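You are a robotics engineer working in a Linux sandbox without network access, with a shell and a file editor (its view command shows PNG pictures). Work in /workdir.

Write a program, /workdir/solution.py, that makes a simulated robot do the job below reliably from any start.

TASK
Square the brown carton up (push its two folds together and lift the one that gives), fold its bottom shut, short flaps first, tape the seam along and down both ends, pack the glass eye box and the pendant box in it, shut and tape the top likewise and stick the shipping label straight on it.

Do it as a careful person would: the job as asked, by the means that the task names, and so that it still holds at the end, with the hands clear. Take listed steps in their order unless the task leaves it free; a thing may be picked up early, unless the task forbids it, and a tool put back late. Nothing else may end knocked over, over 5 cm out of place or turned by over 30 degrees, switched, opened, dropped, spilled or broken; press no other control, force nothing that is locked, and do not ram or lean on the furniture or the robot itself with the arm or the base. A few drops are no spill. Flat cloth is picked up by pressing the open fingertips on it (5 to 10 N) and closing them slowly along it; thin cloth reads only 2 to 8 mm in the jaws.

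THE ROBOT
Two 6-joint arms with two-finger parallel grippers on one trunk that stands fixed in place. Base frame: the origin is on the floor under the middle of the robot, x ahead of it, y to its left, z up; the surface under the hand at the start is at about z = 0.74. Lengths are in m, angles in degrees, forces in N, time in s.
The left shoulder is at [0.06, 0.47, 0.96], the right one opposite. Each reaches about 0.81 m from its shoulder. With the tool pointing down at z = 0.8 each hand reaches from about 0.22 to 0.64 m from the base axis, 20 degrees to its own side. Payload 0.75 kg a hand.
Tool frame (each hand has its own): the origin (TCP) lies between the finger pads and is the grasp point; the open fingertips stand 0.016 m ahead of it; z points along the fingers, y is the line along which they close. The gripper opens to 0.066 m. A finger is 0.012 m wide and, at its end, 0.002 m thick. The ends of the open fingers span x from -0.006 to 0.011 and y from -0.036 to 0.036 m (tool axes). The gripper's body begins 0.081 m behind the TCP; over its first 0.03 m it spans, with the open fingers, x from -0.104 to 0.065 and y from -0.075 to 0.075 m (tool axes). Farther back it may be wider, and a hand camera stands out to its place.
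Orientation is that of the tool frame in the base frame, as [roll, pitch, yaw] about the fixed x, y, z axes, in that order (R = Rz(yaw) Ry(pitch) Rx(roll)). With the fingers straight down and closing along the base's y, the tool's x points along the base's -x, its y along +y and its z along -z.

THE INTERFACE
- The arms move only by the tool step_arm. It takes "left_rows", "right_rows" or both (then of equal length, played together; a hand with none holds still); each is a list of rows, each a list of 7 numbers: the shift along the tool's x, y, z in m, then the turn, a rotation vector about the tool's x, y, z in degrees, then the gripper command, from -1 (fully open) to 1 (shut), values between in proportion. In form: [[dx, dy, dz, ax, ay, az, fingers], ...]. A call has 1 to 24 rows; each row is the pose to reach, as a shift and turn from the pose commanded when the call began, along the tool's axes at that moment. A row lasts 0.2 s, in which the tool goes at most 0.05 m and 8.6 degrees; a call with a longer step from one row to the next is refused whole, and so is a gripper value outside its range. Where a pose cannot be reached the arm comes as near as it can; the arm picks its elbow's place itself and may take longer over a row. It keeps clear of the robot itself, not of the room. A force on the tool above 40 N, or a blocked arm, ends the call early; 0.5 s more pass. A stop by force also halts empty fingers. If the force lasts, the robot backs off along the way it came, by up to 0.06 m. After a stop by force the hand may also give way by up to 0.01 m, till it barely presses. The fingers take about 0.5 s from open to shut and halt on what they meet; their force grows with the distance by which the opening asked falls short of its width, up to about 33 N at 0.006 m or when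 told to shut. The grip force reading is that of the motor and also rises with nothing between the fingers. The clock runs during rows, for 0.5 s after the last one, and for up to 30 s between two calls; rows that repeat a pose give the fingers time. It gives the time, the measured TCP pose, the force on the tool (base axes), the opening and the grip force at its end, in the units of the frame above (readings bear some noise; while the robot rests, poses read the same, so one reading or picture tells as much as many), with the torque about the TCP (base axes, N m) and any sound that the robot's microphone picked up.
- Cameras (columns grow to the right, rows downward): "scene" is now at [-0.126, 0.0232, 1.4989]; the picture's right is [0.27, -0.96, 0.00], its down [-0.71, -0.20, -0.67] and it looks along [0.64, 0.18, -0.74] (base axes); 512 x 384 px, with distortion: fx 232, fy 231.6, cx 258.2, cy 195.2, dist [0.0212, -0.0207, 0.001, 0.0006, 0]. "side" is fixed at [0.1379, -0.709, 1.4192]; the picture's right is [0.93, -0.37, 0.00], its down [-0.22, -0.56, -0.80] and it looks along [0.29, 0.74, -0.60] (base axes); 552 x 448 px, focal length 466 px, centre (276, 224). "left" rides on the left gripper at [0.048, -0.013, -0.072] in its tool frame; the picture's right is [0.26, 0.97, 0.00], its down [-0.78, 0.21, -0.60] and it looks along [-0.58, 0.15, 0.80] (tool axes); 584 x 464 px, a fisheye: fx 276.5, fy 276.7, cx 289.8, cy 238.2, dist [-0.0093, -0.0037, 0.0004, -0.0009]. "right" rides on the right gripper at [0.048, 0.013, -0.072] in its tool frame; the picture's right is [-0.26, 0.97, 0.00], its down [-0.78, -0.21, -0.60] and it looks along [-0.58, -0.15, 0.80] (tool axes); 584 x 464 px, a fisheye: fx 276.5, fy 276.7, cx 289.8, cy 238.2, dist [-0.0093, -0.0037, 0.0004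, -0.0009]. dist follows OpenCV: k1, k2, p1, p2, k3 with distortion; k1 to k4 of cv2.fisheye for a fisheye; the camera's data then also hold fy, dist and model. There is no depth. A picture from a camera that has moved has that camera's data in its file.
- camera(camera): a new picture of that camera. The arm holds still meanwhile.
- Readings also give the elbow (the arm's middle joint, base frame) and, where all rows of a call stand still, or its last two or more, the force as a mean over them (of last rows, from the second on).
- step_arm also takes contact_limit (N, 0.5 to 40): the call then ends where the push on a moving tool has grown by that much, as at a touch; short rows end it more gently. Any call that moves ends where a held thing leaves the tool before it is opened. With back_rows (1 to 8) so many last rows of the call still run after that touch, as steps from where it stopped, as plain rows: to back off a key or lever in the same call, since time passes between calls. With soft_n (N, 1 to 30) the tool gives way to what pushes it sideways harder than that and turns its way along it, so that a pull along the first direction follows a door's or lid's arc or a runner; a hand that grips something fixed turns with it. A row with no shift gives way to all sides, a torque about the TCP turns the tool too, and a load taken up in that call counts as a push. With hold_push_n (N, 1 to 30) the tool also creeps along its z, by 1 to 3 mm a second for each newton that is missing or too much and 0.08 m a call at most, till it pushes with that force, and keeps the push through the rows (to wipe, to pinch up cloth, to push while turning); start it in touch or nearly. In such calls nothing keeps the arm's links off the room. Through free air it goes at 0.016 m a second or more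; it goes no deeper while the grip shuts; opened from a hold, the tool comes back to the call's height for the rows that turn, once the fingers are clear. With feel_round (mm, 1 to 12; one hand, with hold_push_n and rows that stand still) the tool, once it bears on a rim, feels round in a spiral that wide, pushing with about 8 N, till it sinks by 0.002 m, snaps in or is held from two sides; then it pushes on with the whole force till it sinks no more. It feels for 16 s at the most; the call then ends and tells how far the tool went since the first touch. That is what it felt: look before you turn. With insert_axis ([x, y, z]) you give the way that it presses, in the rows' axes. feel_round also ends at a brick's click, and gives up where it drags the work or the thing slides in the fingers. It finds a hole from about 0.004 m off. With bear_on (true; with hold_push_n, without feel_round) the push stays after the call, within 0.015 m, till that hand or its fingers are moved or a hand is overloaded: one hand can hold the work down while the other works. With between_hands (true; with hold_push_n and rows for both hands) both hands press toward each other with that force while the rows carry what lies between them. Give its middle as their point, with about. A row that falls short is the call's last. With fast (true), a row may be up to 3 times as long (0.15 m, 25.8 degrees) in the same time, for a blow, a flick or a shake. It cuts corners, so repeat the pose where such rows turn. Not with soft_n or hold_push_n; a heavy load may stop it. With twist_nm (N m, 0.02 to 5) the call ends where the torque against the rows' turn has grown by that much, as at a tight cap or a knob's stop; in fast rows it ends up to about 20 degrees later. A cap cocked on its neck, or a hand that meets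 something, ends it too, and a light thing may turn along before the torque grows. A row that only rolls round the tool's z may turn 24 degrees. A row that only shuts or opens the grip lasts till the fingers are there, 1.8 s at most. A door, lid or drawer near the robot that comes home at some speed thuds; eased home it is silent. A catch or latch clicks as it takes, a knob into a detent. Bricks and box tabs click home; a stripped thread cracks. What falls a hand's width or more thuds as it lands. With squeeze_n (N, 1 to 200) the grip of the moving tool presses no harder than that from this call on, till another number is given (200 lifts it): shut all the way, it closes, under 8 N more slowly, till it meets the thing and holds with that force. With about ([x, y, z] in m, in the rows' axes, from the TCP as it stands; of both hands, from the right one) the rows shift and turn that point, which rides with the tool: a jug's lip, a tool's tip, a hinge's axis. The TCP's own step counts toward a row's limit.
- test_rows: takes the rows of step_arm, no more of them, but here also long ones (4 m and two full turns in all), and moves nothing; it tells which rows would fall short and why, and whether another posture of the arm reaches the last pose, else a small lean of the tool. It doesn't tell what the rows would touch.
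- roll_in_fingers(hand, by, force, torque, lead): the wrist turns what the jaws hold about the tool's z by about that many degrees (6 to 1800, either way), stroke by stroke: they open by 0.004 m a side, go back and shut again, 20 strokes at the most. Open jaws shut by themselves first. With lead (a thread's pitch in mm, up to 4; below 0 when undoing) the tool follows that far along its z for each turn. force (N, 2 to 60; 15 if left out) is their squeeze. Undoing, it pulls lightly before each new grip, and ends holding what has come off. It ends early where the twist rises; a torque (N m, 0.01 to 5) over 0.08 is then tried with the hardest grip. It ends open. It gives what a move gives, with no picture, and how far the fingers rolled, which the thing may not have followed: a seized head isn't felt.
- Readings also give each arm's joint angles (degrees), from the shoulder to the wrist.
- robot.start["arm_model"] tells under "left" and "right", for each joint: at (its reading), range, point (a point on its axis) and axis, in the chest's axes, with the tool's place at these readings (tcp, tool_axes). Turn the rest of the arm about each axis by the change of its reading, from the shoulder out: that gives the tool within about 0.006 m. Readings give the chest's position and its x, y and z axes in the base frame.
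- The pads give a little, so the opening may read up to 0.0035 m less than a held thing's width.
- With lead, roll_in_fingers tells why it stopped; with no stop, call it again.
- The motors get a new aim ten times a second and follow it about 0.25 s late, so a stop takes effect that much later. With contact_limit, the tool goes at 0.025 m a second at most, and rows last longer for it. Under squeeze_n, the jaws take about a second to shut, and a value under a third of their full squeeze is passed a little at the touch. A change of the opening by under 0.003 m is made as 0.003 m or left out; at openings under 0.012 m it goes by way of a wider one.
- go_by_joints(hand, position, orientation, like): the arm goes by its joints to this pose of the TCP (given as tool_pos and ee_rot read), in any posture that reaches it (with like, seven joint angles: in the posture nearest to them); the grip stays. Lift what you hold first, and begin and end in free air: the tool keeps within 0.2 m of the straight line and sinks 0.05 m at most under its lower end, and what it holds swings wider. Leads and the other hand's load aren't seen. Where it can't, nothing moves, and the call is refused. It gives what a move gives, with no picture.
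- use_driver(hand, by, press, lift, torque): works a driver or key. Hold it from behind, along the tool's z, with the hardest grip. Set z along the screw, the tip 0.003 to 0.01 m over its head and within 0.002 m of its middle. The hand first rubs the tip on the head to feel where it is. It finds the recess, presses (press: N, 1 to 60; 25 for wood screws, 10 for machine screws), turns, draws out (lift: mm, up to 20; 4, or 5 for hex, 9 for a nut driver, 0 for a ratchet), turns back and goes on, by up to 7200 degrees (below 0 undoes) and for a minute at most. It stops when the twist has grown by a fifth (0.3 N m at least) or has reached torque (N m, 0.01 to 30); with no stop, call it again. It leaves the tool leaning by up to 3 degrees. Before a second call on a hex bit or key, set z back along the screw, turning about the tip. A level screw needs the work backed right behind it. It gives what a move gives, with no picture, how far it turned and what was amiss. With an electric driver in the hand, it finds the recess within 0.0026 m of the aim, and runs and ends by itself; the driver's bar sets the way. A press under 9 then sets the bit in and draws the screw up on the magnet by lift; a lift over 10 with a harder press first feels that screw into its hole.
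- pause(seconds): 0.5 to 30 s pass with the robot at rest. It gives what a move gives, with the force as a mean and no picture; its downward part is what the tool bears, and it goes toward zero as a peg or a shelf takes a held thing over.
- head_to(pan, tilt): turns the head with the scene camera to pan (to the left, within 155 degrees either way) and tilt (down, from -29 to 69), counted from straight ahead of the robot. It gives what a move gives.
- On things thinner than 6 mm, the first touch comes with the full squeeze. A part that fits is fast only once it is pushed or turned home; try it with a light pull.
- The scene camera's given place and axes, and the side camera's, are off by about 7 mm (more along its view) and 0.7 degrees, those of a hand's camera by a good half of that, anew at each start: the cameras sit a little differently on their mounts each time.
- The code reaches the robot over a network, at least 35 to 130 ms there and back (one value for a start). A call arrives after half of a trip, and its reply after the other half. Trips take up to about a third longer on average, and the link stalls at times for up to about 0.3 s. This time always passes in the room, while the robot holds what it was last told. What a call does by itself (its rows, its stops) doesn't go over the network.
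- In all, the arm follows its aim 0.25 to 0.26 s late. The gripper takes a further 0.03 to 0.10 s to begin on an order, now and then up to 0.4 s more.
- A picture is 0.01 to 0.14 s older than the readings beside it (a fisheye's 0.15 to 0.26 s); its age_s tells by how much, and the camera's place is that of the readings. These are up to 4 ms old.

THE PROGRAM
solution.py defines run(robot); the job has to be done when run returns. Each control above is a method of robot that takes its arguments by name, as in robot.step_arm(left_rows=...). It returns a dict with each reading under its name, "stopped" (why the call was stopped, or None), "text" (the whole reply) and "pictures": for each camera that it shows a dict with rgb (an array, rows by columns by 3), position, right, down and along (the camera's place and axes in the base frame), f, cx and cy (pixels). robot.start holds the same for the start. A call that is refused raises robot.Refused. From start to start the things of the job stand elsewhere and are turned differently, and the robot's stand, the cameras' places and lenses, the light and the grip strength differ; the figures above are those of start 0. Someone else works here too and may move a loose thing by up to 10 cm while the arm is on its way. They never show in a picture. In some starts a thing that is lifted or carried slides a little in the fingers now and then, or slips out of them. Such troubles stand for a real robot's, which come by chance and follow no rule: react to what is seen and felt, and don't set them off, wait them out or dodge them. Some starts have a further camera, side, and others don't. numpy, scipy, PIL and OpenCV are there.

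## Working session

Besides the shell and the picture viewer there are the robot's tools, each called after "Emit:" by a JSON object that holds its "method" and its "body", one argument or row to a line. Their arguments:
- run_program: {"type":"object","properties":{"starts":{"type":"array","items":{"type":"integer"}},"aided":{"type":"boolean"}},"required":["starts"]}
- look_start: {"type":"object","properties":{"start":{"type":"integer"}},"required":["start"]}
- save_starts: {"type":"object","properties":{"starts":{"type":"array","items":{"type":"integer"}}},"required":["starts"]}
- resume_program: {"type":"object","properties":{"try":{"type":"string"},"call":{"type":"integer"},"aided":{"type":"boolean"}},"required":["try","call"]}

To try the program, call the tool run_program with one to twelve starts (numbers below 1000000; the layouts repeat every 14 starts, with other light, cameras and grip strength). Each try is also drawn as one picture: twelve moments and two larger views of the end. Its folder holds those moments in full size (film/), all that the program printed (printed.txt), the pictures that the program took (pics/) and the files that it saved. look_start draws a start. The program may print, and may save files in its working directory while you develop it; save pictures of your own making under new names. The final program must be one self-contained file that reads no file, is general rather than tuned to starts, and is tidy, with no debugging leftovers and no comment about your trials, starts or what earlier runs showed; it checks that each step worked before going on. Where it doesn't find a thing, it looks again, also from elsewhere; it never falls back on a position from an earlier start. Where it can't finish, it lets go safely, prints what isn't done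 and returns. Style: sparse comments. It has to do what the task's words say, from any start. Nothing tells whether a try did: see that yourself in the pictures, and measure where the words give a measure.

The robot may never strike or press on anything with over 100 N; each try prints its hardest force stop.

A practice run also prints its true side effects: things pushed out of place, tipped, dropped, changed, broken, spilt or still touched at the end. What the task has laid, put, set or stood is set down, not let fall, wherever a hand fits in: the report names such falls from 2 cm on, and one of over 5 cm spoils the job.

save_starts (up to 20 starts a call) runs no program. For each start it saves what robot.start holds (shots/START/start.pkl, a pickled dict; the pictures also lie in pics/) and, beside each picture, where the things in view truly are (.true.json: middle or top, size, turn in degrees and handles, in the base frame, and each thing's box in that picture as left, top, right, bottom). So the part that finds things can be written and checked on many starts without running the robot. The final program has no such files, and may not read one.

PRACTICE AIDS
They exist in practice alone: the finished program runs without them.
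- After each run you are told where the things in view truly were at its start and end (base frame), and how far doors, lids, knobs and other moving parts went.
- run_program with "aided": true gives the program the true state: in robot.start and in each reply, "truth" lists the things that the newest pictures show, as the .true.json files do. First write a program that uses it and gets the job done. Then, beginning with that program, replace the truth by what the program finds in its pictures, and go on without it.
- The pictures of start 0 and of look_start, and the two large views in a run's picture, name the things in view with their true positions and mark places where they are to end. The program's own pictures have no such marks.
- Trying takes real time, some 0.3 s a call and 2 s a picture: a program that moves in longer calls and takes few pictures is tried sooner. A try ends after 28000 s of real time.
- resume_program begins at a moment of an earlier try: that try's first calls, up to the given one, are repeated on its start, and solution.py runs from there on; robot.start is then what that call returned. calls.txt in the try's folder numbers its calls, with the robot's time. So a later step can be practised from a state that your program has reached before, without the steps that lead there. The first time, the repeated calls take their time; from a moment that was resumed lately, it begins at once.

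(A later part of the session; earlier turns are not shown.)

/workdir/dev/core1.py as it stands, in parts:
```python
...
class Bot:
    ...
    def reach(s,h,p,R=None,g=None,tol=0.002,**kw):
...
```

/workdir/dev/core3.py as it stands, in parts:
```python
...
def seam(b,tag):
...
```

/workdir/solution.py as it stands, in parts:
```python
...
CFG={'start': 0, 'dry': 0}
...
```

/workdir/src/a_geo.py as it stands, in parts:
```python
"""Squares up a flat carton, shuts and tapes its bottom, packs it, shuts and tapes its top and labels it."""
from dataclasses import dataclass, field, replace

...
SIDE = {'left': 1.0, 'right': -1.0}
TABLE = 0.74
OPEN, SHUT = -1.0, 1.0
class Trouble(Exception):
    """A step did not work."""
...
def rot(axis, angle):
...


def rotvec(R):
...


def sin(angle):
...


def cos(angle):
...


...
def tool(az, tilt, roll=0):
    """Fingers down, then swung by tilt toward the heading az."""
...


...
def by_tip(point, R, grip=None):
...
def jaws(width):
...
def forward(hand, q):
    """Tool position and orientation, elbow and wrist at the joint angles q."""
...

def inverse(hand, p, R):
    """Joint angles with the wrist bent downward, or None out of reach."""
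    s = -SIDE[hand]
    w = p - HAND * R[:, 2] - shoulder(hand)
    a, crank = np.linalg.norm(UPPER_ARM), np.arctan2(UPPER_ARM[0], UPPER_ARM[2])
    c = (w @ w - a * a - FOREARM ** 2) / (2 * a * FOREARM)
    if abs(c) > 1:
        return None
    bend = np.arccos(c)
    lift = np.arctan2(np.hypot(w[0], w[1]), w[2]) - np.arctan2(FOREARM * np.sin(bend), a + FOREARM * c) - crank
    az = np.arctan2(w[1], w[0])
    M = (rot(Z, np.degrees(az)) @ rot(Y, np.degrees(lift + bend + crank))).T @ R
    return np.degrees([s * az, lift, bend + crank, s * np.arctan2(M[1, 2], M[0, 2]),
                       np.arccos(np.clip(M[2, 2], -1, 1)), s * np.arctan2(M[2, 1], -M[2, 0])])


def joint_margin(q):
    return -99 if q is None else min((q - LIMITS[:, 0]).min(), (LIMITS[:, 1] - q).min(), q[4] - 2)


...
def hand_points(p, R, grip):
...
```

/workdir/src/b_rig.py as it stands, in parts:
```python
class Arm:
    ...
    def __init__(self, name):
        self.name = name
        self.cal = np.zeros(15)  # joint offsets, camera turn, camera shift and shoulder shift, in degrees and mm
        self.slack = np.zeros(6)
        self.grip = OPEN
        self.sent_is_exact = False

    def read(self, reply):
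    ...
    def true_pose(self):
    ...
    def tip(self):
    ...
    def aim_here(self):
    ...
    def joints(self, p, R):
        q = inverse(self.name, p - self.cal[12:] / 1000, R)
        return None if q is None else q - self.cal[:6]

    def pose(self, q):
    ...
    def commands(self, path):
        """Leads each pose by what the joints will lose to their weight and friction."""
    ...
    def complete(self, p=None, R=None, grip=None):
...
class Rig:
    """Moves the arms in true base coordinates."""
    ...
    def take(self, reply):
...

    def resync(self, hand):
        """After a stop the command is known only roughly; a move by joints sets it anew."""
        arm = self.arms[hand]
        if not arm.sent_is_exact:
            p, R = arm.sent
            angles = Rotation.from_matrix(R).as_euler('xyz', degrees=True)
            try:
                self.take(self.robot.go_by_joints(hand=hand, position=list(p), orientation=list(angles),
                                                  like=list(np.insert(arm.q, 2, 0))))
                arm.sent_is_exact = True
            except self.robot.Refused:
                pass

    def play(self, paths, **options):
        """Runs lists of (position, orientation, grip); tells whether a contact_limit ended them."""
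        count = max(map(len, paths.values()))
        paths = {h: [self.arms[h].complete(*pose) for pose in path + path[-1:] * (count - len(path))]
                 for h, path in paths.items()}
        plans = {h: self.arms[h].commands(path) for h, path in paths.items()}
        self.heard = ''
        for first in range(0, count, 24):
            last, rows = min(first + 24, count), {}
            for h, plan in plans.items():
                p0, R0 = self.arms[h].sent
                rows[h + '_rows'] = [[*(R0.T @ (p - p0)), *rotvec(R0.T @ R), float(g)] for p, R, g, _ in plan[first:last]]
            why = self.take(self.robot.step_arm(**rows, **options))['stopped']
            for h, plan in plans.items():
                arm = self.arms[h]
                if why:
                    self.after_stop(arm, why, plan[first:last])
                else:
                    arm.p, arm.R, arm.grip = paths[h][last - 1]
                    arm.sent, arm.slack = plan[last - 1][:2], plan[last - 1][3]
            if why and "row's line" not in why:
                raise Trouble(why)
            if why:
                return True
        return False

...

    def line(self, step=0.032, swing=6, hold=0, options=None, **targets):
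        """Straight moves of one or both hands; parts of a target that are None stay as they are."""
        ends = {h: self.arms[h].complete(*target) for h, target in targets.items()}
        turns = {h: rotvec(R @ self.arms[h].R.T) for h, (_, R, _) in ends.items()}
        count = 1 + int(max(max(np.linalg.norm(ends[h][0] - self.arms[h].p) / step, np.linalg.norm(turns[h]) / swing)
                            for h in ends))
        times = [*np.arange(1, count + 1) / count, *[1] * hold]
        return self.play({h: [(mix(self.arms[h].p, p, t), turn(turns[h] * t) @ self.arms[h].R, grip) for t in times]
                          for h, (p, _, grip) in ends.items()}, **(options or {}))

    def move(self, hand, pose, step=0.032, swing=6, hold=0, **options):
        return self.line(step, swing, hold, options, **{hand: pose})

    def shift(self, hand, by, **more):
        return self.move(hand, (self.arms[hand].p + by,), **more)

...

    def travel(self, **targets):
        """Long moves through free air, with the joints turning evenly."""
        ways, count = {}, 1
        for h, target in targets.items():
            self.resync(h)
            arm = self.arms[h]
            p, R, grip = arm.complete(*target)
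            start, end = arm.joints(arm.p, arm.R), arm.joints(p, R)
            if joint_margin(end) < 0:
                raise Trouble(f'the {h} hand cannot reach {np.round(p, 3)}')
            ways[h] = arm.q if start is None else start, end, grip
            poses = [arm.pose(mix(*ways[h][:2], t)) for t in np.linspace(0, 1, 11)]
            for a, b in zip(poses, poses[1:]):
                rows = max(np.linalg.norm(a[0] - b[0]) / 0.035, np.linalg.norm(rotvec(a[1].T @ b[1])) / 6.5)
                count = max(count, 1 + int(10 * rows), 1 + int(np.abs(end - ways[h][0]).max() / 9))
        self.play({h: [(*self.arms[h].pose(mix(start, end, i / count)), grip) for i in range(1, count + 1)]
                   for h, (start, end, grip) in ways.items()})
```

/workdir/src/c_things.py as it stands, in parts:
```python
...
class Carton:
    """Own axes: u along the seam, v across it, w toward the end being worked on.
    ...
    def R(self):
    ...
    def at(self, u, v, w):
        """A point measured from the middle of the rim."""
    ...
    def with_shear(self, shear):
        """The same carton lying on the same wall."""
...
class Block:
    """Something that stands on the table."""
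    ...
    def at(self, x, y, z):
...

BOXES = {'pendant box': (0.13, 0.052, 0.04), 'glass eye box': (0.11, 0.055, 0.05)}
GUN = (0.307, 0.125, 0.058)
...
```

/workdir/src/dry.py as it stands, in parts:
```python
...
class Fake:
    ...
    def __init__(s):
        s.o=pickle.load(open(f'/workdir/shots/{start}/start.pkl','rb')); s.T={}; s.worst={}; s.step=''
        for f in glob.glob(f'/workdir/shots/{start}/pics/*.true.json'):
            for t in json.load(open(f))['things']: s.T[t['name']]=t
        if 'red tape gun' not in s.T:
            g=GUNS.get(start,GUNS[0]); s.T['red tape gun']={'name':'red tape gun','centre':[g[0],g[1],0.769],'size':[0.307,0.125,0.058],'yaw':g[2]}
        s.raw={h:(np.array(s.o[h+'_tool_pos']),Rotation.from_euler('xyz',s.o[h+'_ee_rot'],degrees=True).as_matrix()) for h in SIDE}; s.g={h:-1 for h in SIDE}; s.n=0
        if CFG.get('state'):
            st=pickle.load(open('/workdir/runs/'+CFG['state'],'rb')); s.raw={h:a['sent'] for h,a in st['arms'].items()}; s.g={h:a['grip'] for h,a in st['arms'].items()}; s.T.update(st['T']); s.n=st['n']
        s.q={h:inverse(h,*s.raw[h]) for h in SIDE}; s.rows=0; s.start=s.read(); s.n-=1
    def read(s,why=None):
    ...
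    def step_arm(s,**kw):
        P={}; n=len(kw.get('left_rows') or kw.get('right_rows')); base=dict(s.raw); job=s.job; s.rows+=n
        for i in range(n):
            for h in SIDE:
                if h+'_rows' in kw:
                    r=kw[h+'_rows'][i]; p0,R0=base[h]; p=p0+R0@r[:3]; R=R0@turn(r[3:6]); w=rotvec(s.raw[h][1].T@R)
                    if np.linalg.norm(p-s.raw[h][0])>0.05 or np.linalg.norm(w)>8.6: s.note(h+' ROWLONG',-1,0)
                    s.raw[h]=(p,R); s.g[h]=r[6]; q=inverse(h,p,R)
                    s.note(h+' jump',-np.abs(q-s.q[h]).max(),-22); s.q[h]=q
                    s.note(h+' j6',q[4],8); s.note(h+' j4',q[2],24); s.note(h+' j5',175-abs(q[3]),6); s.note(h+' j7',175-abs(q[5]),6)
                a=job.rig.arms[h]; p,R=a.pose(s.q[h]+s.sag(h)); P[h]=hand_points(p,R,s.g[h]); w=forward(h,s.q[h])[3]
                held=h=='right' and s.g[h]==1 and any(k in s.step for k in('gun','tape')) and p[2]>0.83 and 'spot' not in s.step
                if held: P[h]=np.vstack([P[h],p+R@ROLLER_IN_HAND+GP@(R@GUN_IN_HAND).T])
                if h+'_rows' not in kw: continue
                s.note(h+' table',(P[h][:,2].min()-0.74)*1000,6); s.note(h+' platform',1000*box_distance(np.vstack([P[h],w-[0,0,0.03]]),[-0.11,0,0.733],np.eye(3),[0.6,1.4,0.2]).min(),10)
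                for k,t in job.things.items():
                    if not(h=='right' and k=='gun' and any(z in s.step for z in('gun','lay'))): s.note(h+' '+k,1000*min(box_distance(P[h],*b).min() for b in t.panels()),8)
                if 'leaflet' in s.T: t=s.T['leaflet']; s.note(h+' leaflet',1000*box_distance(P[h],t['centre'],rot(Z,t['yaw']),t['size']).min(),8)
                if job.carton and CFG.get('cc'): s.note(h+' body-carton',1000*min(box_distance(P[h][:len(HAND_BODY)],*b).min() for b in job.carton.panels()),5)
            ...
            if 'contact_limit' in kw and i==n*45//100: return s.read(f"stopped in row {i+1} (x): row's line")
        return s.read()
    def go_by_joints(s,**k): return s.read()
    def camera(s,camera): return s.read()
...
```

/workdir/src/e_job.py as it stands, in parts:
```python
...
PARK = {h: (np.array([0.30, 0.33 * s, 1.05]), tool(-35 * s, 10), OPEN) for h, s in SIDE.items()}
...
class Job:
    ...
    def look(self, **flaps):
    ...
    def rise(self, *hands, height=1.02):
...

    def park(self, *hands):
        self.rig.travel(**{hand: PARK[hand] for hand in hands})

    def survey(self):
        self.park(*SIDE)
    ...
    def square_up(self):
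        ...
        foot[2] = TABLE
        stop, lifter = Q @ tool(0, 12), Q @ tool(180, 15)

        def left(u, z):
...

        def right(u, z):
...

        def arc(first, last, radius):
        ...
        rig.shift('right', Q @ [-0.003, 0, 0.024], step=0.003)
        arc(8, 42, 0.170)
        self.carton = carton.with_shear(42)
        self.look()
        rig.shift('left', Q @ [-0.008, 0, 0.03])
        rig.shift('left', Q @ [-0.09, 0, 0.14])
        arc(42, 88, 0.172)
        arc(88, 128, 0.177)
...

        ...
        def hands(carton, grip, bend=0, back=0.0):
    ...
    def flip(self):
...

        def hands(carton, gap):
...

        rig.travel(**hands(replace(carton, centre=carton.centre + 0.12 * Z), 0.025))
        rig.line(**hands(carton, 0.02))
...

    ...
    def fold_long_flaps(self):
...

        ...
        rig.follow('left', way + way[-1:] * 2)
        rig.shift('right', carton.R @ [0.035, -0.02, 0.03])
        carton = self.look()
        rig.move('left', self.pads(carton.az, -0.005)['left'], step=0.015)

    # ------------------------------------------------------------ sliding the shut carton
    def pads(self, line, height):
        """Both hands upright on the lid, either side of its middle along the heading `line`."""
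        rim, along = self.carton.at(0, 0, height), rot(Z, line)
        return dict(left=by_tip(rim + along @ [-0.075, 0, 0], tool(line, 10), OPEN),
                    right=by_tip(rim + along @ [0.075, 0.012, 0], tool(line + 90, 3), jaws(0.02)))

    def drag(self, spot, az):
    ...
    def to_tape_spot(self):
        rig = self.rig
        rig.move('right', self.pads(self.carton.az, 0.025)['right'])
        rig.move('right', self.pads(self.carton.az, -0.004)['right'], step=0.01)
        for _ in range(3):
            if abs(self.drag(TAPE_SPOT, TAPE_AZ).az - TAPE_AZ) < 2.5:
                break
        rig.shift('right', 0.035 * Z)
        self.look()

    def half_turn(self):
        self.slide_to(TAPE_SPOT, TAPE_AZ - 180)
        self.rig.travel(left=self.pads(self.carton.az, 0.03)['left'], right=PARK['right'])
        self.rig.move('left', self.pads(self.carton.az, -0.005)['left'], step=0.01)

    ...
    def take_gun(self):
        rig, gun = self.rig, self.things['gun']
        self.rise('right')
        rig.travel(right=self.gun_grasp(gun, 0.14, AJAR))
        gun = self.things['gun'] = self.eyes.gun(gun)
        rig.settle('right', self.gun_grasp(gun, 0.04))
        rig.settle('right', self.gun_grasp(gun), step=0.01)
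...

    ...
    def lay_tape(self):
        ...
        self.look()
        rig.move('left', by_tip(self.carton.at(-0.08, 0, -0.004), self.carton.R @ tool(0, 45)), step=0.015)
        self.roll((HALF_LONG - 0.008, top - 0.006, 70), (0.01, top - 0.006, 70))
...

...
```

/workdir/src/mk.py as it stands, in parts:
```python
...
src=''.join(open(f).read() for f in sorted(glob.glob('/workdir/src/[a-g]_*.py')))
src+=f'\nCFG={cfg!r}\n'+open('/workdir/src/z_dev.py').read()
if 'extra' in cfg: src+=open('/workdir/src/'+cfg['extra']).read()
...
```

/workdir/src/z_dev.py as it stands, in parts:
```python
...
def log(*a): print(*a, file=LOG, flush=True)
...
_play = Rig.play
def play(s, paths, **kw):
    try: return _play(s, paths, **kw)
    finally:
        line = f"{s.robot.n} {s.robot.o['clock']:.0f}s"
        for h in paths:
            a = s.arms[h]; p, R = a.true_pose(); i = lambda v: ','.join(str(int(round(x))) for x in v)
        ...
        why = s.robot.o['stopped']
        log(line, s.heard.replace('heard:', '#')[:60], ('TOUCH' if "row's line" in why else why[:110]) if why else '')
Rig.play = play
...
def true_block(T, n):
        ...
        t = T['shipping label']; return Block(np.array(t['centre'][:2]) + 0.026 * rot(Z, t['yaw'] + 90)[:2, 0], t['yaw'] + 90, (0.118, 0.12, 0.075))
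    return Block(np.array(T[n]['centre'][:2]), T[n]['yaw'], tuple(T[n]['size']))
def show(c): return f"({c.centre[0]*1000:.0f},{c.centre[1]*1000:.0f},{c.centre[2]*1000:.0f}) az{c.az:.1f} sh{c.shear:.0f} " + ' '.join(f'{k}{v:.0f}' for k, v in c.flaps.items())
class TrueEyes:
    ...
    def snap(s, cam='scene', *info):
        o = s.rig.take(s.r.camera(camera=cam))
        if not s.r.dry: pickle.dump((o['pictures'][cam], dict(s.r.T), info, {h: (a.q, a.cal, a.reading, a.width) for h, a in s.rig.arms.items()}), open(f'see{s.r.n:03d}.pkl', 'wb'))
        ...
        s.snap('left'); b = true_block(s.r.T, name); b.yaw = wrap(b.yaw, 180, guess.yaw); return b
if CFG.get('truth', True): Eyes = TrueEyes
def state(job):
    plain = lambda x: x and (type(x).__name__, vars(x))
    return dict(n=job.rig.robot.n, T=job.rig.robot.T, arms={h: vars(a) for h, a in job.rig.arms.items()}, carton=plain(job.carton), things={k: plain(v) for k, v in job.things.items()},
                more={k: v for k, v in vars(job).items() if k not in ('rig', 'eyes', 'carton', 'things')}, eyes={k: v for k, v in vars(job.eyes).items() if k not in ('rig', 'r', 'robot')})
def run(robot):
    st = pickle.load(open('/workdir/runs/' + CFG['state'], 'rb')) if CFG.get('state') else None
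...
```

```bash
cd /workdir && cat > tmp/lib.py <<'EOF'
import glob
exec(''.join(open(f).read() for f in sorted(glob.glob('/workdir/src/[a-c]_*.py'))))
np.set_printoptions(precision=3,suppress=True,linewidth=170)
EOF
cat > tmp/t1.py <<'EOF'
exec(open('/workdir/tmp/lib.py').read())
for cx in (0.36,0.40,0.44):
  for h,s in SIDE.items():
    for p in (0,-45,-90):
        c=Carton(np.array([cx,-0.075,TABLE+0.01+0.137*cos(p)-0.094*sin(p)]),-90,p)
        P=by_tip(c.at(-s*0.108,-0.045,-0.043),c.R@rot(X,45)@tool(90-90*s,90))
        print(cx,h,p,P[0],inverse(h,*P[:2]).round())
# pads
for lt in (10,12):
  for lean in (0,5,8):
    for r in (0.075,0.08):
        L=hand_points(*by_tip(np.array([-r,0,0]),tool(0,lt),-1)); R=hand_points(*by_tip(np.array([r,0.012,0]),rot(Y,lean)@tool(90,3),jaws(0.01)))
        print(lt,lean,r,np.linalg.norm(L[:,None]-R,axis=-1).min().round(3))
EOF
python3 tmp/t1.py
```

```text
0.36 left 0 [0.313 0.049 0.889] [ 41.  36. 122. 129.  76. 152.]
0.36 left -45 [0.328 0.049 0.948] [  40.   27.  121.  125.   70. -154.]
0.36 left -90 [0.362 0.049 0.891] [  36.   39.  113.  123.   74. -112.]
0.36 right 0 [ 0.313 -0.199  0.889] [ 16.  32. 138. 105.  87. 145.]
0.36 right -45 [ 0.328 -0.199  0.948] [  15.   20.  137.  104.   84. -157.]
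0.36 right -90 [ 0.362 -0.199  0.891] [  13.   34.  128.  103.   86. -117.]
0.4 left 0 [0.353 0.049 0.889] [ 37.  39. 115. 124.  74. 157.]
0.4 left -45 [0.368 0.049 0.948] [  36.   30.  114.  120.   70. -149.]
0.4 left -90 [0.402 0.049 0.891] [  33.   42.  105.  119.   73. -107.]
0.4 right 0 [ 0.353 -0.199  0.889] [ 14.  34. 130. 103.  86. 151.]
0.4 right -45 [ 0.368 -0.199  0.948] [  13.   23.  128.  102.   84. -152.]
0.4 right -90 [ 0.402 -0.199  0.891] [  12.   37.  119.  101.   85. -111.]
0.44 left 0 [0.393 0.049 0.889] [ 34.  42. 107. 120.  73. 162.]
0.44 left -45 [0.408 0.049 0.948] [  32.   34.  105.  116.   70. -144.]
0.44 left -90 [0.442 0.049 0.891] [  30.   46.   96.  115.   72. -101.]
0.44 right 0 [ 0.393 -0.199  0.889] [ 12.  36. 121. 101.  85. 157.]
0.44 right -45 [ 0.408 -0.199  0.948] [  12.   27.  119.  100.   84. -147.]
0.44 right -90 [ 0.442 -0.199  0.891] [  11.   40.  110.   99.   85. -106.]
10 0 0.075 0.008
10 0 0.08 0.012
10 5 0.075 0.01
10 5 0.08 0.007
10 8 0.075 0.006
10 8 0.08 0.009
12 0 0.075 0.01
12 0 0.08 0.013
12 5 0.075 0.008
12 5 0.08 0.011
12 8 0.075 0.007
12 8 0.08 0.008
```

```bash
cd /workdir/src && python3 - <<'EOF'
import re
def sub(f,a,b,n=1):
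    s=open(f).read(); assert s.count(a)>=1,(f,a); open(f,'w').write(s.replace(a,b) if n==0 else s.replace(a,b,n))
sub('a_geo.py','''def inverse(hand, p, R):
    """Joint angles with the wrist bent downward, or None out of reach."""''','''def inverse(hand, p, R, wrist_up=False):
    """Joint angles for a tool pose, or None out of reach."""''')
sub('a_geo.py','''    return np.degrees([s * az, lift, bend + crank, s * np.arctan2(M[1, 2], M[0, 2]),
                       np.arccos(np.clip(M[2, 2], -1, 1)), s * np.arctan2(M[2, 1], -M[2, 0])])''','''    k = -1 if wrist_up else 1
    return np.degrees([s * az, lift, bend + crank, s * np.arctan2(k * M[1, 2], k * M[0, 2]),
                       k * np.arccos(np.clip(M[2, 2], -1, 1)), s * np.arctan2(k * M[2, 1], -k * M[2, 0])])''')
sub('a_geo.py','q[4] - 2)','abs(q[4]) - 2)')
sub('b_rig.py','        self.grip = OPEN\n','        self.grip = OPEN\n        self.wrist_up = False\n')
sub('b_rig.py','q = inverse(self.name, p - self.cal[12:] / 1000, R)','q = inverse(self.name, p - self.cal[12:] / 1000, R, self.wrist_up)')
s=open('b_rig.py').read()
a=s.index('    def resync(self, hand):'); b=s.index('    def play(self')
s=s[:a]+'''    def by_joints(self, arm, command, like):
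        angles = Rotation.from_matrix(command[1]).as_euler('xyz', degrees=True)
        self.take(self.robot.go_by_joints(hand=arm.name, position=list(command[0]), orientation=list(angles),
                                          like=list(np.insert(like, 2, 0))))
        arm.sent, arm.sent_is_exact = command, True

    def resync(self, hand):
        """After a stop the command is known only roughly; a move by joints sets it anew."""
        arm = self.arms[hand]
        if not arm.sent_is_exact:
            with suppress(self.robot.Refused):
                self.by_joints(arm, arm.sent, arm.q)

    def bend_wrist(self, hand, up):
        """Takes the wrist through its straight pose, which only a move by joints can do."""
        arm = self.arms[hand]
        if arm.wrist_up != up:
            q = np.array([25, -15, 115, 0, 16 if up else -16, 0.0])
            self.travel(**{hand: arm.pose(q)})
            q[4] *= -1
            self.by_joints(arm, forward(hand, q)[:2], q)
            arm.wrist_up, (arm.p, arm.R) = up, arm.pose(q)

'''+s[b:]
open('b_rig.py','w').write(s)
sub('a_geo.py','from dataclasses','from contextlib import suppress\nfrom dataclasses')
sub('c_things.py','''BOXES = {''','''class Gun(Block):
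    def panels(self):
        handle = self.at(-0.092, -0.014, 0.029), rot(Z, self.yaw), (0.122, 0.024, 0.04)
        head = self.at(0.115, -0.03, 0.029), rot(Z, self.yaw), (0.077, 0.065, 0.058)
        return [handle, head] + [(self.at(0.034, 0.008, 0.029), rot(Z, a), (0.108, 0.045, 0.058)) for a in (0, 45, 90, 135)]


BOXES = {''')
sub('z_dev.py',"    return Block(np.array(T[n]","    return (Gun if 'gun' in n else Block)(np.array(T[n]")
sub('e_job.py','''        stop, lifter = Q @ tool(0, 12), Q @ tool(180, 15)
''','''        foot -= Q @ [0, 0.012, 0]
        stop, lifter = Q @ tool(0, 5), Q @ tool(180, 12)
''')
sub('e_job.py','arc(8, 42, 0.170)','arc(8, 33, 0.170)'); sub('e_job.py','with_shear(42)','with_shear(33)'); sub('e_job.py','arc(42, 88','arc(33, 88')
sub('e_job.py',"rig.shift('left', Q @ [-0.09, 0, 0.14])","rig.shift('left', Q @ [-0.17, 0, 0.14])")
sub('e_job.py',"""        rig.travel(**hands(replace(carton, centre=carton.centre + 0.12 * Z), 0.025))""","""        for hand in SIDE:
            rig.bend_wrist(hand, up=True)
        rig.travel(**hands(replace(carton, centre=carton.centre + 0.12 * Z), 0.025))""")
sub('e_job.py',"""        for hand in hands})""" if 0 else """    def park(self, *hands):
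""","""    def park(self, *hands):
        for hand in hands:
            self.rig.bend_wrist(hand, up=False)
""")
sub('e_job.py',"""        rig.shift('right', carton.R @ [0.035, -0.02, 0.03])
        carton = self.look()
        rig.move('left', self.pads(carton.az, -0.005)['left'], step=0.015)
""","""        rig.shift('right', carton.R @ [0.04, 0.01, 0.03])
        self.look()
""")
sub('e_job.py',"""        return dict(left=by_tip(rim + along @ [-0.075, 0, 0], tool(line, 10), OPEN),
                    right=by_tip(rim + along @ [0.075, 0.012, 0], tool(line + 90, 3), jaws(0.02)))
""","""        return {h: by_tip(rim + along @ [-0.075 * s, 0, 0], along @ rot(Y, -6 * s) @ tool(60, 3), jaws(0.014))
                for h, s in SIDE.items()}

    def holder(self, height, tilt=10):
        \"\"\"The open left hand astride the seam.\"\"\"
        return by_tip(self.carton.at(-0.078, 0, height), self.carton.R @ tool(0, tilt), OPEN)
""")
sub('e_job.py',"""        rig.move('right', self.pads(self.carton.az, 0.025)['right'])
        rig.move('right', self.pads(self.carton.az, -0.004)['right'], step=0.01)
""","""        R = self.carton.R @ rot(Y, 6) @ tool(90, 0)
        rig.line(step=0.015, left=self.holder(-0.005), right=by_tip(self.carton.at(0.08, 0.062, 0.025), R, jaws(0.014)))
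        rig.move('right', by_tip(self.carton.at(0.08, 0.062, -0.004), R), step=0.01)
""")
sub('e_job.py',"""        rig.shift('right', 0.035 * Z)
        self.look()""","""        rig.shift('right', self.carton.R @ [0.004, 0, 0.012])
        rig.shift('right', self.carton.R @ [0.09, 0, 0.03])
        self.look()""")
sub('e_job.py',"""        self.rig.travel(left=self.pads(self.carton.az, 0.03)['left'], right=PARK['right'])
        self.rig.move('left', self.pads(self.carton.az, -0.005)['left'], step=0.01)""","""        self.rise('right')
        self.park('right')
        self.rig.move('left', self.holder(0.03))
        self.rig.move('left', self.holder(-0.005), step=0.01)""")
sub('e_job.py',"rig.move('left', by_tip(self.carton.at(-0.08, 0, -0.004), self.carton.R @ tool(0, 45)), step=0.015)","rig.move('left', self.holder(-0.004, 45), step=0.015)")
s=open('dry.py').read()
s=s.replace("s.q={h:inverse(h,*s.raw[h]) for h in SIDE}","s.up={h:bool(CFG.get('state')) and st['arms'][h]['wrist_up'] for h in SIDE}; s.q={h:inverse(h,*s.raw[h],s.up[h]) for h in SIDE}")
s=s.replace("q=inverse(h,p,R)\n","q=inverse(h,p,R,s.up[h])\n").replace("j6',q[4],8","j6',abs(q[4]),8")
s=s.replace("def go_by_joints(s,**k): return s.read()","""def go_by_joints(s,hand,position,orientation,like):
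        s.up[hand]=like[5]<0; s.raw[hand]=np.array(position),Rotation.from_euler('xyz',orientation,degrees=True).as_matrix(); s.q[hand]=inverse(hand,*s.raw[hand],s.up[hand]); return s.read()""")
open('dry.py','w').write(s)
EOF
cat > sub.py <<'EOF'
def sub(f,a,b,n=1):
    f='/workdir/src/'+f; s=open(f).read(); assert s.count(a)>=1,(f,a); open(f,'w').write(s.replace(a,b) if n==0 else s.replace(a,b,n))
def between(f,a,b,new):
    f='/workdir/src/'+f; s=open(f).read(); i=s.index(a); j=s.index(b,i); open(f,'w').write(s[:i]+new+s[j:])
EOF
python3 mk.py start=0 dry=0 cc=1
```

```text
ERROR 5:to_tape_spot Trouble('the right hand cannot reach [ 0.512 -0.111  0.953]') to_tape_spot:713 shift:303 move:300 line:296 play:882 play:257 commands:194
[0] calls 91 t 156 
  1:square_up: L table=-6@10, L feeder=0@10, R table=-0@16 
  2:<lambda>: L platform=8@38, R platform=9@38 
  3:fold_short_flaps: R body-carton=-2@66, L body-carton=-2@63, hands=12@66 
  4:fold_long_flaps: R body-carton=-0@74, L body-carton=0@81 
  5:to_tape_spot: hands=12@87, R j4=18@91
```

```bash
cd /workdir/src && python3 - <<'EOF'
from sub import *
sub('e_job.py',"""        rig.line(step=0.015, left=self.holder(-0.005), right=by_tip(self.carton.at(0.08, 0.062, 0.025), R, jaws(0.014)))
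        rig.move('right', by_tip(self.carton.at(0.08, 0.062, -0.004), R), step=0.01)
""","""        rig.move('right', by_tip(self.carton.at(0.08, -0.062, 0.025), R, jaws(0.014)))
        rig.line(step=0.012, left=self.holder(-0.005), right=by_tip(self.carton.at(0.08, -0.062, -0.004), R))
""")
sub('e_job.py',"Q @ tool(0, 5)","Q @ tool(0, 2)")
EOF
python3 mk.py start=0 dry=0 cc=1
```

```text
[0] calls 442 t 727 
  1:square_up: L table=-7@10, L feeder=1@10, R table=-0@16 
  2:<lambda>: L platform=8@38, R platform=9@38 
  3:fold_short_flaps: R body-carton=-2@66, L body-carton=-2@63, hands=12@66 
  4:fold_long_flaps: R body-carton=-0@74, L body-carton=0@81 
  5:to_tape_spot: hands=4@89 
  6:take_gun: R table=-5@107 
  9:put_gun_back: R table=-1@133 
  11:take_gun: R table=-5@172 
  14:put_gun_back: R table=-1@198 
  17:<lambda>: R jump=-24@232 
  18:<lambda>: L pendant box=-20@252, L table=-2@250, L body-carton=-2@257 
  19:<lambda>: L glass eye box=-22@275, L body-carton=-2@271 
  20:fold_short_flaps: R body-carton=-2@306, R j6=7@291, L body-carton=-2@304, hands=14@307 
  21:fold_long_flaps: R body-carton=-1@315, L body-carton=0@322 
  22:to_tape_spot: hands=6@330 
  23:take_gun: R table=-5@348 
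  24:bring_gun: R table=-6@354 
  25:lay_tape: R table=-16@358, L jump=-32@362 
  26:put_gun_back: R table=-1@374 
  28:take_gun: R table=-5@413 
  29:bring_gun: R table=-6@419 
  30:lay_tape: R table=-16@423, L jump=-32@427 
  31:put_gun_back: R table=-1@439
```

```bash
cd /workdir/src && python3 mk.py start=0 last=8 && cat > /workdir/lg <<'EOF'
#!/bin/bash
# lg [pattern] : newest run's log
d=${RUN:-$(ls -dt /workdir/runs/*/ | head -1)}; echo $d; grep -E "${1:-.}" $d/log.txt | cut -c1-${W:-150} | tail -${N:-200}
EOF
chmod +x /workdir/lg
```

```text
(no output)
```

Emit:
{"method": "run_program", "body": {
  "starts": [0],
  "aided": true
}}

```text
start 0: the program ran to its end; ended at 4 s after 4 calls; force stops 0; side effects: none; picture: runs/051_start0/film.png
truly, at the start (base frame, m): brown carton middle [0.412, -0.028, 0.742], turned -90.0 degrees; glass eye box middle [0.297, 0.156, 0.765], turned -52.0 degrees; brown carton inside top [0.375, -0.028, 0.836], turned -90.0 degrees; pendant box middle [0.402, 0.206, 0.76], turned 94.0 degrees; shipping label middle [0.51, 0.18, 0.815], turned -90.0 degrees; brown carton left bottom flap middle [0.326, -0.015, 0.749], turned to 0.0 degrees (shut 90.0, open 0.0); brown carton front bottom flap middle [0.322, -0.028, 0.742], turned to 0.0 degrees (shut 90.0, open 0.0); brown carton left wall middle [0.412, -0.015, 0.749], turned to 2.0 degrees (shut 90.0, open 0.0); brown carton back bottom flap middle [0.322, -0.212, 0.752], turned to 0.0 degrees (shut 90.0, open 0.0); brown carton back wall middle [0.412, -0.212, 0.752], turned to 178.0 degrees (shut 90.0, open 0.0); brown carton right bottom flap middle [0.326, -0.225, 0.745], turned to -0.0 degrees (shut 90.0, open 0.0); brown carton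 left top flap middle [0.498, -0.015, 0.749], turned to 0.0 degrees (shut 90.0, open 0.0); brown carton front top flap middle [0.502, -0.028, 0.742], turned to 0.0 degrees (shut 90.0, open 0.0); brown carton right wall middle [0.412, -0.225, 0.745], turned to 2.0 degrees (shut 90.0, open 0.0); brown carton back top flap middle [0.502, -0.212, 0.752], turned to 0.0 degrees (shut 90.0, open 0.0); brown carton right top flap middle [0.498, -0.225, 0.745], turned to -0.0 degrees (shut 90.0, open 0.0)
truly, at the end (base frame, m): brown carton middle [0.412, -0.028, 0.742], turned -90.0 degrees; glass eye box middle [0.297, 0.156, 0.765], turned -52.0 degrees; brown carton inside top [0.375, -0.028, 0.836], turned -90.0 degrees; pendant box middle [0.402, 0.206, 0.76], turned 94.0 degrees; shipping label middle [0.51, 0.18, 0.815], turned -90.0 degrees; brown carton back bottom flap middle [0.322, -0.212, 0.752], turned to 0.0 degrees (shut 90.0, open 0.0); brown carton right bottom flap middle [0.326, -0.225, 0.745], turned to -0.0 degrees (shut 90.0, open 0.0); brown carton back wall middle [0.412, -0.212, 0.752], turned to 178.0 degrees (shut 90.0, open 0.0); brown carton right wall middle [0.412, -0.225, 0.745], turned to 2.0 degrees (shut 90.0, open 0.0); red tape gun middle [0.474, -0.426, 0.769], turned 10.0 degrees; brown carton right top flap middle [0.498, -0.225, 0.745], turned to -0.0 degrees (shut 90.0, open 0.0); brown carton back top flap middle [0.502, -0.212, 0.752], turned to 0.0 degrees (shut 90.0, open 0.0); label feeder middle [0.536, 0.18, 0.777], turned -90.0 degrees; brown carton front bottom flap middle [0.322, -0.028, 0.742], turned to 0.0 degrees (shut 90.0, open 0.0); brown carton left bottom flap middle [0.326, -0.015, 0.749], turned to 0.0 degrees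 (shut 90.0, open 0.0)
truly, parts that move: brown carton left bottom flap turns from 90 (shut) to 0 (open) degrees: 0 at the start, 0 to 0 on the way, 0 at the end; brown carton front bottom flap turns from 90 (shut) to 0 (open) degrees: 0 at the start, 0 to 0 on the way, 0 at the end; brown carton left wall turns from 90 (shut) to 0 (open) degrees: 2 at the start, 2 to 2 on the way, 2 at the end; brown carton back bottom flap turns from 90 (shut) to 0 (open) degrees: 0 at the start, 0 to 0 on the way, 0 at the end; brown carton back wall turns from 90 (shut) to 0 (open) degrees: 178 at the start, 178 to 178 on the way, 178 at the end; brown carton right bottom flap turns from 90 (shut) to 0 (open) degrees: -0 at the start, -0 to -0 on the way, -0 at the end; brown carton left top flap turns from 90 (shut) to 0 (open) degrees: 0 at the start, 0 to 0 on the way, 0 at the end; brown carton front top flap turns from 90 (shut) to 0 (open) degrees: 0 at the start, 0 to 0 on the way, 0 at the end
```

```bash
cd /workdir; ./lg
```

```text
/workdir/runs/051_start0/
STEP 0 survey
3 4s l(300,330,1050) e0,0,1 r0 F2,-2,2 w65.9 r(300,-330,1050) e-1,0,2 r0 F3,1,2 w65.9  
ERROR KeyError('left_joint angles') survey:483 survey:913 snap:910 take:222 read:161
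```

```bash
cd /workdir/src && sed -i 's/o = s.rig.take(s.r.camera(camera=cam))/o = s.r.camera(camera=cam)/' z_dev.py && python3 mk.py start=0 last=8
```

```text
(no output)
```

Emit:
{"method": "run_program", "body": {
  "starts": [0],
  "aided": true
}}

```text
start 0: the program ran to its end; ended at 68 s after 31 calls; force stops 0; side effects: none; picture: runs/052_start0/film.png
truly, at the start (base frame, m): brown carton middle [0.412, -0.028, 0.742], turned -90.0 degrees; glass eye box middle [0.297, 0.156, 0.765], turned -52.0 degrees; brown carton inside top [0.375, -0.028, 0.836], turned -90.0 degrees; pendant box middle [0.402, 0.206, 0.76], turned 94.0 degrees; shipping label middle [0.51, 0.18, 0.815], turned -90.0 degrees; brown carton left bottom flap middle [0.326, -0.015, 0.749], turned to 0.0 degrees (shut 90.0, open 0.0); brown carton front bottom flap middle [0.322, -0.028, 0.742], turned to 0.0 degrees (shut 90.0, open 0.0); brown carton left wall middle [0.412, -0.015, 0.749], turned to 2.0 degrees (shut 90.0, open 0.0); brown carton back bottom flap middle [0.322, -0.212, 0.752], turned to 0.0 degrees (shut 90.0, open 0.0); brown carton back wall middle [0.412, -0.212, 0.752], turned to 178.0 degrees (shut 90.0, open 0.0); brown carton right bottom flap middle [0.326, -0.225, 0.745], turned to -0.0 degrees (shut 90.0, open 0.0); brown carton left top flap middle [0.498, -0.015, 0.749], turned to 0.0 degrees (shut 90.0, open 0.0); brown carton front top flap middle [0.502, -0.028, 0.742], turned to 0.0 degrees (shut 90.0, open 0.0); brown carton right wall middle [0.412, -0.225, 0.745], turned to 2.0 degrees (shut 90.0, open 0.0); brown carton back top flap middle [0.502, -0.212, 0.752], turned to 0.0 degrees (shut 90.0, open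 0.0); brown carton right top flap middle [0.498, -0.225, 0.745], turned to -0.0 degrees (shut 90.0, open 0.0)
truly, at the end (base frame, m): brown carton middle [0.414, -0.027, 0.742], turned -92.0 degrees; glass eye box middle [0.297, 0.156, 0.765], turned -52.0 degrees; brown carton inside top [0.377, -0.026, 0.836], turned -92.0 degrees; pendant box middle [0.402, 0.206, 0.76], turned 94.0 degrees; shipping label middle [0.51, 0.18, 0.815], turned -90.0 degrees; brown carton back bottom flap middle [0.318, -0.209, 0.752], turned to 0.0 degrees (shut 90.0, open 0.0); brown carton right bottom flap middle [0.322, -0.222, 0.745], turned to -0.0 degrees (shut 90.0, open 0.0); brown carton back wall middle [0.408, -0.212, 0.752], turned to 178.0 degrees (shut 90.0, open 0.0); brown carton right wall middle [0.408, -0.224, 0.745], turned to 2.0 degrees (shut 90.0, open 0.0); red tape gun middle [0.474, -0.426, 0.769], turned 10.0 degrees; brown carton right top flap middle [0.494, -0.227, 0.745], turned to -0.0 degrees (shut 90.0, open 0.0); brown carton back top flap middle [0.498, -0.214, 0.752], turned to 0.0 degrees (shut 90.0, open 0.0); label feeder middle [0.536, 0.18, 0.777], turned -90.0 degrees; brown carton front bottom flap middle [0.324, -0.024, 0.742], turned to 0.0 degrees (shut 90.0, open 0.0); brown carton left bottom flap middle [0.328, -0.011, 0.749], turned to 0.0 degrees (shut 90.0, open 0.0)
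truly, parts that move: brown carton left bottom flap turns from 90 (shut) to 0 (open) degrees: 0 at the start, 0 to 0 on the way, 0 at the end; brown carton front bottom flap turns from 90 (shut) to 0 (open) degrees: 0 at the start, 0 to 0 on the way, 0 at the end; brown carton left wall turns from 90 (shut) to 0 (open) degrees: 2 at the start, 2 to 2 on the way, 2 at the end; brown carton back bottom flap turns from 90 (shut) to 0 (open) degrees: 0 at the start, 0 to 0 on the way, 0 at the end; brown carton back wall turns from 90 (shut) to 0 (open) degrees: 178 at the start, 178 to 178 on the way, 178 at the end; brown carton right bottom flap turns from 90 (shut) to 0 (open) degrees: -0 at the start, -0 to -0 on the way, -0 at the end; brown carton left top flap turns from 90 (shut) to 0 (open) degrees: 0 at the start, 0 to 0 on the way, 0 at the end; brown carton front top flap turns from 90 (shut) to 0 (open) degrees: 0 at the start, 0 to 0 on the way, 0 at the end
```

```bash
cd /workdir; ./lg
```

```text
/workdir/runs/052_start0/
STEP 0 survey
3 4s l(300,330,1050) e0,0,1 r0 F2,-2,2 w65.9 r(300,-330,1050) e-1,0,2 r0 F3,1,2 w65.9  
SAVED after0 call 4
STEP 1 square_up
5 7s l(400,91,876) e-2,-4,0 r0 F-3,4,0 w0.0 r(400,-334,876) e-1,-1,1 r0 F0,0,1 w40.0  
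6 9s l(400,91,776) e-4,0,1 r0 F1,-1,2 w0.0  
7 9s l(403,91,776) e-1,0,1 r0 F-3,4,1 w0.0  
8 12s l(404,88,755) e0,0,0 r0 F-1,2,0 w0.0  TOUCH
9 13s l(404,88,757) e0,-1,5 r0 F2,-2,-3 w0.0  
10 15s r(400,-334,776) e0,0,5 r1 F1,0,2 w40.0  
11 16s r(400,-334,772) e-3,0,4 r1 F-1,0,2 w40.0  
12 18s r(398,-335,760) e0,0,0 r0 F-3,0,6 w39.4  TOUCH
13 18s r(398,-335,762) e3,0,4 r1 F3,2,-3 w40.0  
14 20s l(404,74,757) e0,2,-1 r0 F-4,4,1 w0.0  
15 22s r(405,-323,768) e0,0,0 r0 F2,0,0 w40.0  TOUCH
16 24s r(405,-309,768) e6,-9,3 r2 F-3,-6,0 w40.0  
17 26s r(405,-306,792) e5,1,5 r1 F0,0,-4 w40.0  
18 29s r(400,-279,853) e4,-1,5 r1 F-1,-1,-3 w40.0  
  SEE 19 (412,-119,747) az-91.9 sh2 L0 R-0 F0 K0 tilt 0
20 30s l(404,82,787) e0,6,2 r1 F3,-3,-2 w0.0  
21 32s l(404,252,927) e-1,3,3 r0 F2,-2,-1 w0.0  
22 37s r(400,-144,932) e5,1,6 r1 F-4,-4,-2 w40.0  
23 41s r(400,-28,900) e8,1,3 r1 F-4,-5,-1 w40.0  
25 56s r(400,-48,940) e8,0,3 r1 F5,6,0 w40.0  
27 64s r(400,-198,1000) e4,1,4 r1 F4,3,0 w40.0  
30 68s l(300,330,1050) e1,0,0 r0 F2,-2,1 w65.9 r(300,-330,1050) e-2,-1,0 r0 F4,2,1 w65.9  
  SEE 31 (412,-119,747) az-91.9 sh2 L0 R-0 F0 K0 tilt 0
SAVED after1 call 31
STEP 2 <lambda>
ERROR Trouble('the left hand cannot reach [ 0.237 -0.078  0.869]') <lambda>:852 stand_up:534 travel:330
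```

```bash
cd /workdir; cut -c1-140 runs/007_start1/log.txt | head -24; echo; cut -c1-140 runs/008_start1/log.txt | head -16; grep -n "contact_limit" runs/052_start0/calls.txt | cut -c1-400
```

```text
TRUTH 0  ([0.39, -0.009, 0.742], -88.0, 0) lb=0 fb=0 kb=0 lt=0 ft=0 kt=0 lw=2 kw=178
1 4 l [0.385 0.121 0.853] e [ 0 -1  5] [0 0 0] F [-4  2  1] w 0.0
1 4 r [ 0.401 -0.317  0.856] e [-1  1  2] [1 0 0] F [-4 -1  0] w 39.9
2 5 l [0.385 0.121 0.775] e [ 0 -2  6] [ 0 -1  0] F [-2  2  2] w 0.0
3 6 l [0.385 0.123 0.771] e [ 2 -3  6] [ 0 -1  0] F [-1  2  3] w 0.0
4 8 l [0.387 0.121 0.756] e [0 0 0] [0 0 0] F [-2  3  5] w 0.0 stopped in row 9 (left hand): TOUCH
[0.387  0.1109 0.7433]
5 9 l [0.387 0.121 0.758] e [0 0 0] [0 0 0] F [ 0  0 -3] w 0.0
6 10 r [ 0.401 -0.317  0.778] e [-1  2  3] [1 0 0] F [1 0 2] w 39.9
7 11 r [ 0.401 -0.318  0.776] e [-1  3  2] [1 0 0] F [1 0 1] w 39.9
8 14 r [ 0.4   -0.316  0.758] e [0 0 0] [1 0 0] F [-1  0  6] w 39.5 stopped in row 10 (right hand): TOUCH
[ 0.3999 -0.3132  0.7423]
9 15 r [ 0.4   -0.316  0.76 ] e [-1  2 -2] [1 0 0] F [ 1  0 -3] w 39.9
SAVED down call 11
12 16 l [0.387 0.107 0.758] e [ 1  5 -2] [0 1 1] F [-5  5  5] w 0.0
13 19 r [ 0.403 -0.302  0.761] e [0 0 0] [0 0 0] F [-1  0  1] w 39.9 stopped in row 11 (right hand): TOUCH
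TRUTH 14  ([0.391, -0.005, 0.742], -89.0, 0) lb=0 fb=0 kb=0 rb=-0 lt=0 ft=0 kt=0 rt=-0 lw=2 kw=178 rw=2
[0.3887 0.101  0.7434] [ 0.4025 -0.299   0.7449]
SAVED touch call 14
15 20 r [ 0.402 -0.299  0.767] e [-1 -3 -3] [ 0  0 -1] F [ 0 -2 -3] w 39.9
TRUTH 16  ([0.391, -0.005, 0.742], -89.0, 0) lb=0 fb=0 kb=0 rb=-0 lt=0 ft=0 kt=0 rt=-0 lw=2 kw=178 rw=2
17 22 r [ 0.402 -0.296  0.773] e [-1 -1 -2] [1 0 0] F [ 0  0 -2] w 39.9
TRUTH 18  ([0.391, -0.005, 0.742], -89.0, 0) lb=0 fb=0 kb=0 rb=-0 lt=0 ft=0 kt=0 rt=-0 lw=2 kw=178 rw=2
19 23 r [ 0.402 -0.293  0.779] e [-1 -1 -2] [1 0 0] F [ 0  0 -3] w 39.9

TRUTH 14  ([0.391, -0.005, 0.742], -89.0, 0) lb=0 fb=0 kb=0 rb=-0 lt=0 ft=0 kt=0 rt=-0 lw=2 kw=178 rw=2
15 20 r [ 0.402 -0.295  0.761] e [ 2 -6  1] [ 1  0 -1] F [-3 -4  2] w 39.9
[-0.6  1.3  1.8]
16 21 r [ 0.402 -0.288  0.761] e [  4 -11   0] [ 0  0 -1] F [-2 -6  2] w 39.9
[-0.4  3.3  1.4]
17 22 r [ 0.402 -0.287  0.769] e [  4 -11  -4] [ 0  0 -2] F [ 1 -5 -4] w 39.9
TRUTH 18  ([0.393, -0.001, 0.742], -90.0, 0) lb=0 fb=0 kb=0 rb=-0 lt=0 ft=0 kt=0 rt=-0 lw=2 kw=178 rw=2
[-0.7  3.8  3.7]
19 24 r [ 0.402 -0.286  0.777] e [  4 -12  -4] [ 0  0 -2] F [ 1 -5 -3] w 39.9
TRUTH 20  ([0.394, -0.001, 0.744], -90.0, 1) lb=0 fb=0 kb=0 rb=-0 lt=0 ft=0 kt=0 rt=-0 lw=2 kw=178 rw=2
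[-0.7  3.9  2. ]
21 25 r [ 0.402 -0.285  0.785] e [  3 -12  -5] [ 0  0 -1] F [ 1 -6 -4] w 39.9
TRUTH 22  ([0.395, 0.0, 0.746], -89.0, 2) lb=0 fb=0 kb=0 rb=-0 lt=0 ft=0 kt=0 rt=-0 lw=2 kw=178 rw=2
[-0.9  5.1  3.7]
23 27 r [ 0.396 -0.265  0.84 ] e [  7 -23  -4] [-1  0 -2] F [  0 -10  -2] w 39.9
TRUTH 24 8 ([0.396, 0.003, 0.761], -90.0, 11) lb=0 fb=0 kb=0 rb=-0 lt=0 ft=0 kt=0 rt=-0 lw=2 kw=178 rw=2
```

```bash
cd /workdir/src && python3 - <<'EOF'
from sub import *
between('b_rig.py','    def play(self','    def line(self','''    def play(self, paths, **options):
        """Runs lists of (position, orientation, grip), one for each hand that moves."""
        count = max(map(len, paths.values()))
        paths = {h: [self.arms[h].complete(*pose) for pose in path + path[-1:] * (count - len(path))]
                 for h, path in paths.items()}
        plans = {h: self.arms[h].commands(path) for h, path in paths.items()}
        self.heard = ''
        for first in range(0, count, 24):
            last, rows = min(first + 24, count), {}
            for h, plan in plans.items():
                p0, R0 = self.arms[h].sent
                rows[h + '_rows'] = [[*(R0.T @ (p - p0)), *rotvec(R0.T @ R), float(g)] for p, R, g, _ in plan[first:last]]
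            why = self.take(self.robot.step_arm(**rows, **options))['stopped']
            for h, plan in plans.items():
                arm = self.arms[h]
                arm.p, arm.R, arm.grip = paths[h][last - 1]
                arm.sent, arm.slack = plan[last - 1][:2], plan[last - 1][3]
                if why:
                    arm.aim_here()
            if why:
                raise Trouble(why)

''')
sub('b_rig.py','        return self.play({h: [(mix','        self.play({h: [(mix')
sub('b_rig.py','''t)) @ self.arms[h].R, grip) for t in times]
                          for h''' if 0 else '''                          for h, (p, _, grip) in ends.items()}''','''                   for h, (p, _, grip) in ends.items()}''')
sub('b_rig.py','return self.line(step','self.line(step'); sub('b_rig.py','return self.move(hand','self.move(hand')
sub('b_rig.py','    def travel(self','''    def touch_down(self, hand, within=0.024):
        """Lowers the hand in small steps till it no longer follows; returns the fingertips' height."""
        arm = self.arms[hand]
        for _ in range(int(within / 0.003)):
            before = arm.tip()[2]
            self.shift(hand, -0.003 * Z)
            if before - arm.tip()[2] < 0.0012 and arm.true_pose()[0][2] - arm.p[2] > 0.002:
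                return arm.tip()[2]
        raise Trouble(f'the {hand} hand found nothing to touch')

    def travel(self''')
between('e_job.py','        stop, lifter','        self.carton = carton.with_shear(33)','''        stop, lifter = Q @ tool(0, 2), Q @ tool(180, 21)
        ground = dict.fromkeys(SIDE, 0.0)

        def left(u, z):
            return by_tip(foot + Q @ [u, 0, z + ground['left']], stop, SHUT)

        def right(u, z):
            return by_tip(foot + Q @ [u, 0, z + ground['right']], lifter, jaws(0.04))

        def arc(first, last, radius):
            rig.play({'right': [right(0.105 + radius * cos(t) + 0.004 * sin(t), radius * sin(t) + 0.004)
                                for t in np.linspace(first, last, int((last - first) / 2.5) + 1)]})

        rig.travel(left=left(-0.123, 0.12), right=right(0.307, 0.12))
        rig.line(left=left(-0.123, 0.025), right=right(0.307, 0.025))
        rig.line(step=0.008, left=left(-0.123, 0.008), right=right(0.307, 0.008))
        ground = {hand: rig.touch_down(hand) - TABLE for hand in SIDE}
        rig.line(left=left(-0.123, 0.002), right=right(0.307, 0.002))
        rig.line(step=0.004, left=left(-0.107, 0.001), right=right(0.296, 0.002))
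        rig.move('right', right(0.277, 0.002), step=0.003)
        rig.move('right', right(0.273, 0.026), step=0.003)
        arc(8, 33, 0.170)
''')
sub('z_dev.py',"""('TOUCH' if "row's line" in why else why[:110]) if why else ''""","why[:110] if why else ''")
sub('z_dev.py',"    try: return _play(s, paths, **kw)\n    finally:\n","    try: return _play(s, paths, **kw)\n    finally:\n      if s.robot.n>=CFG.get('quiet',0):\n")
sub('z_dev.py',"if CFG.get('truth', True): Eyes = TrueEyes","""if CFG.get('truth', True): Eyes = TrueEyes
_touch = Rig.touch_down
def touch(s, hand, **k):
    if not s.robot.dry: return _touch(s, hand, **k)
    s.shift(hand, -0.008 * Z); return s.arms[hand].tip()[2]
Rig.touch_down = touch""")
EOF
python3 mk.py start=0 last=8 dry=0
```

```text
[0] calls 117 t 195 
  1:square_up: L table=-16@10, R table=-9@10, L feeder=5@11, R gun=5@10 
  2:<lambda>: L platform=8@28, R platform=9@28 
  3:fold_short_flaps: hands=12@56 
  5:to_tape_spot: hands=4@79 
  6:take_gun: R table=-5@97
```

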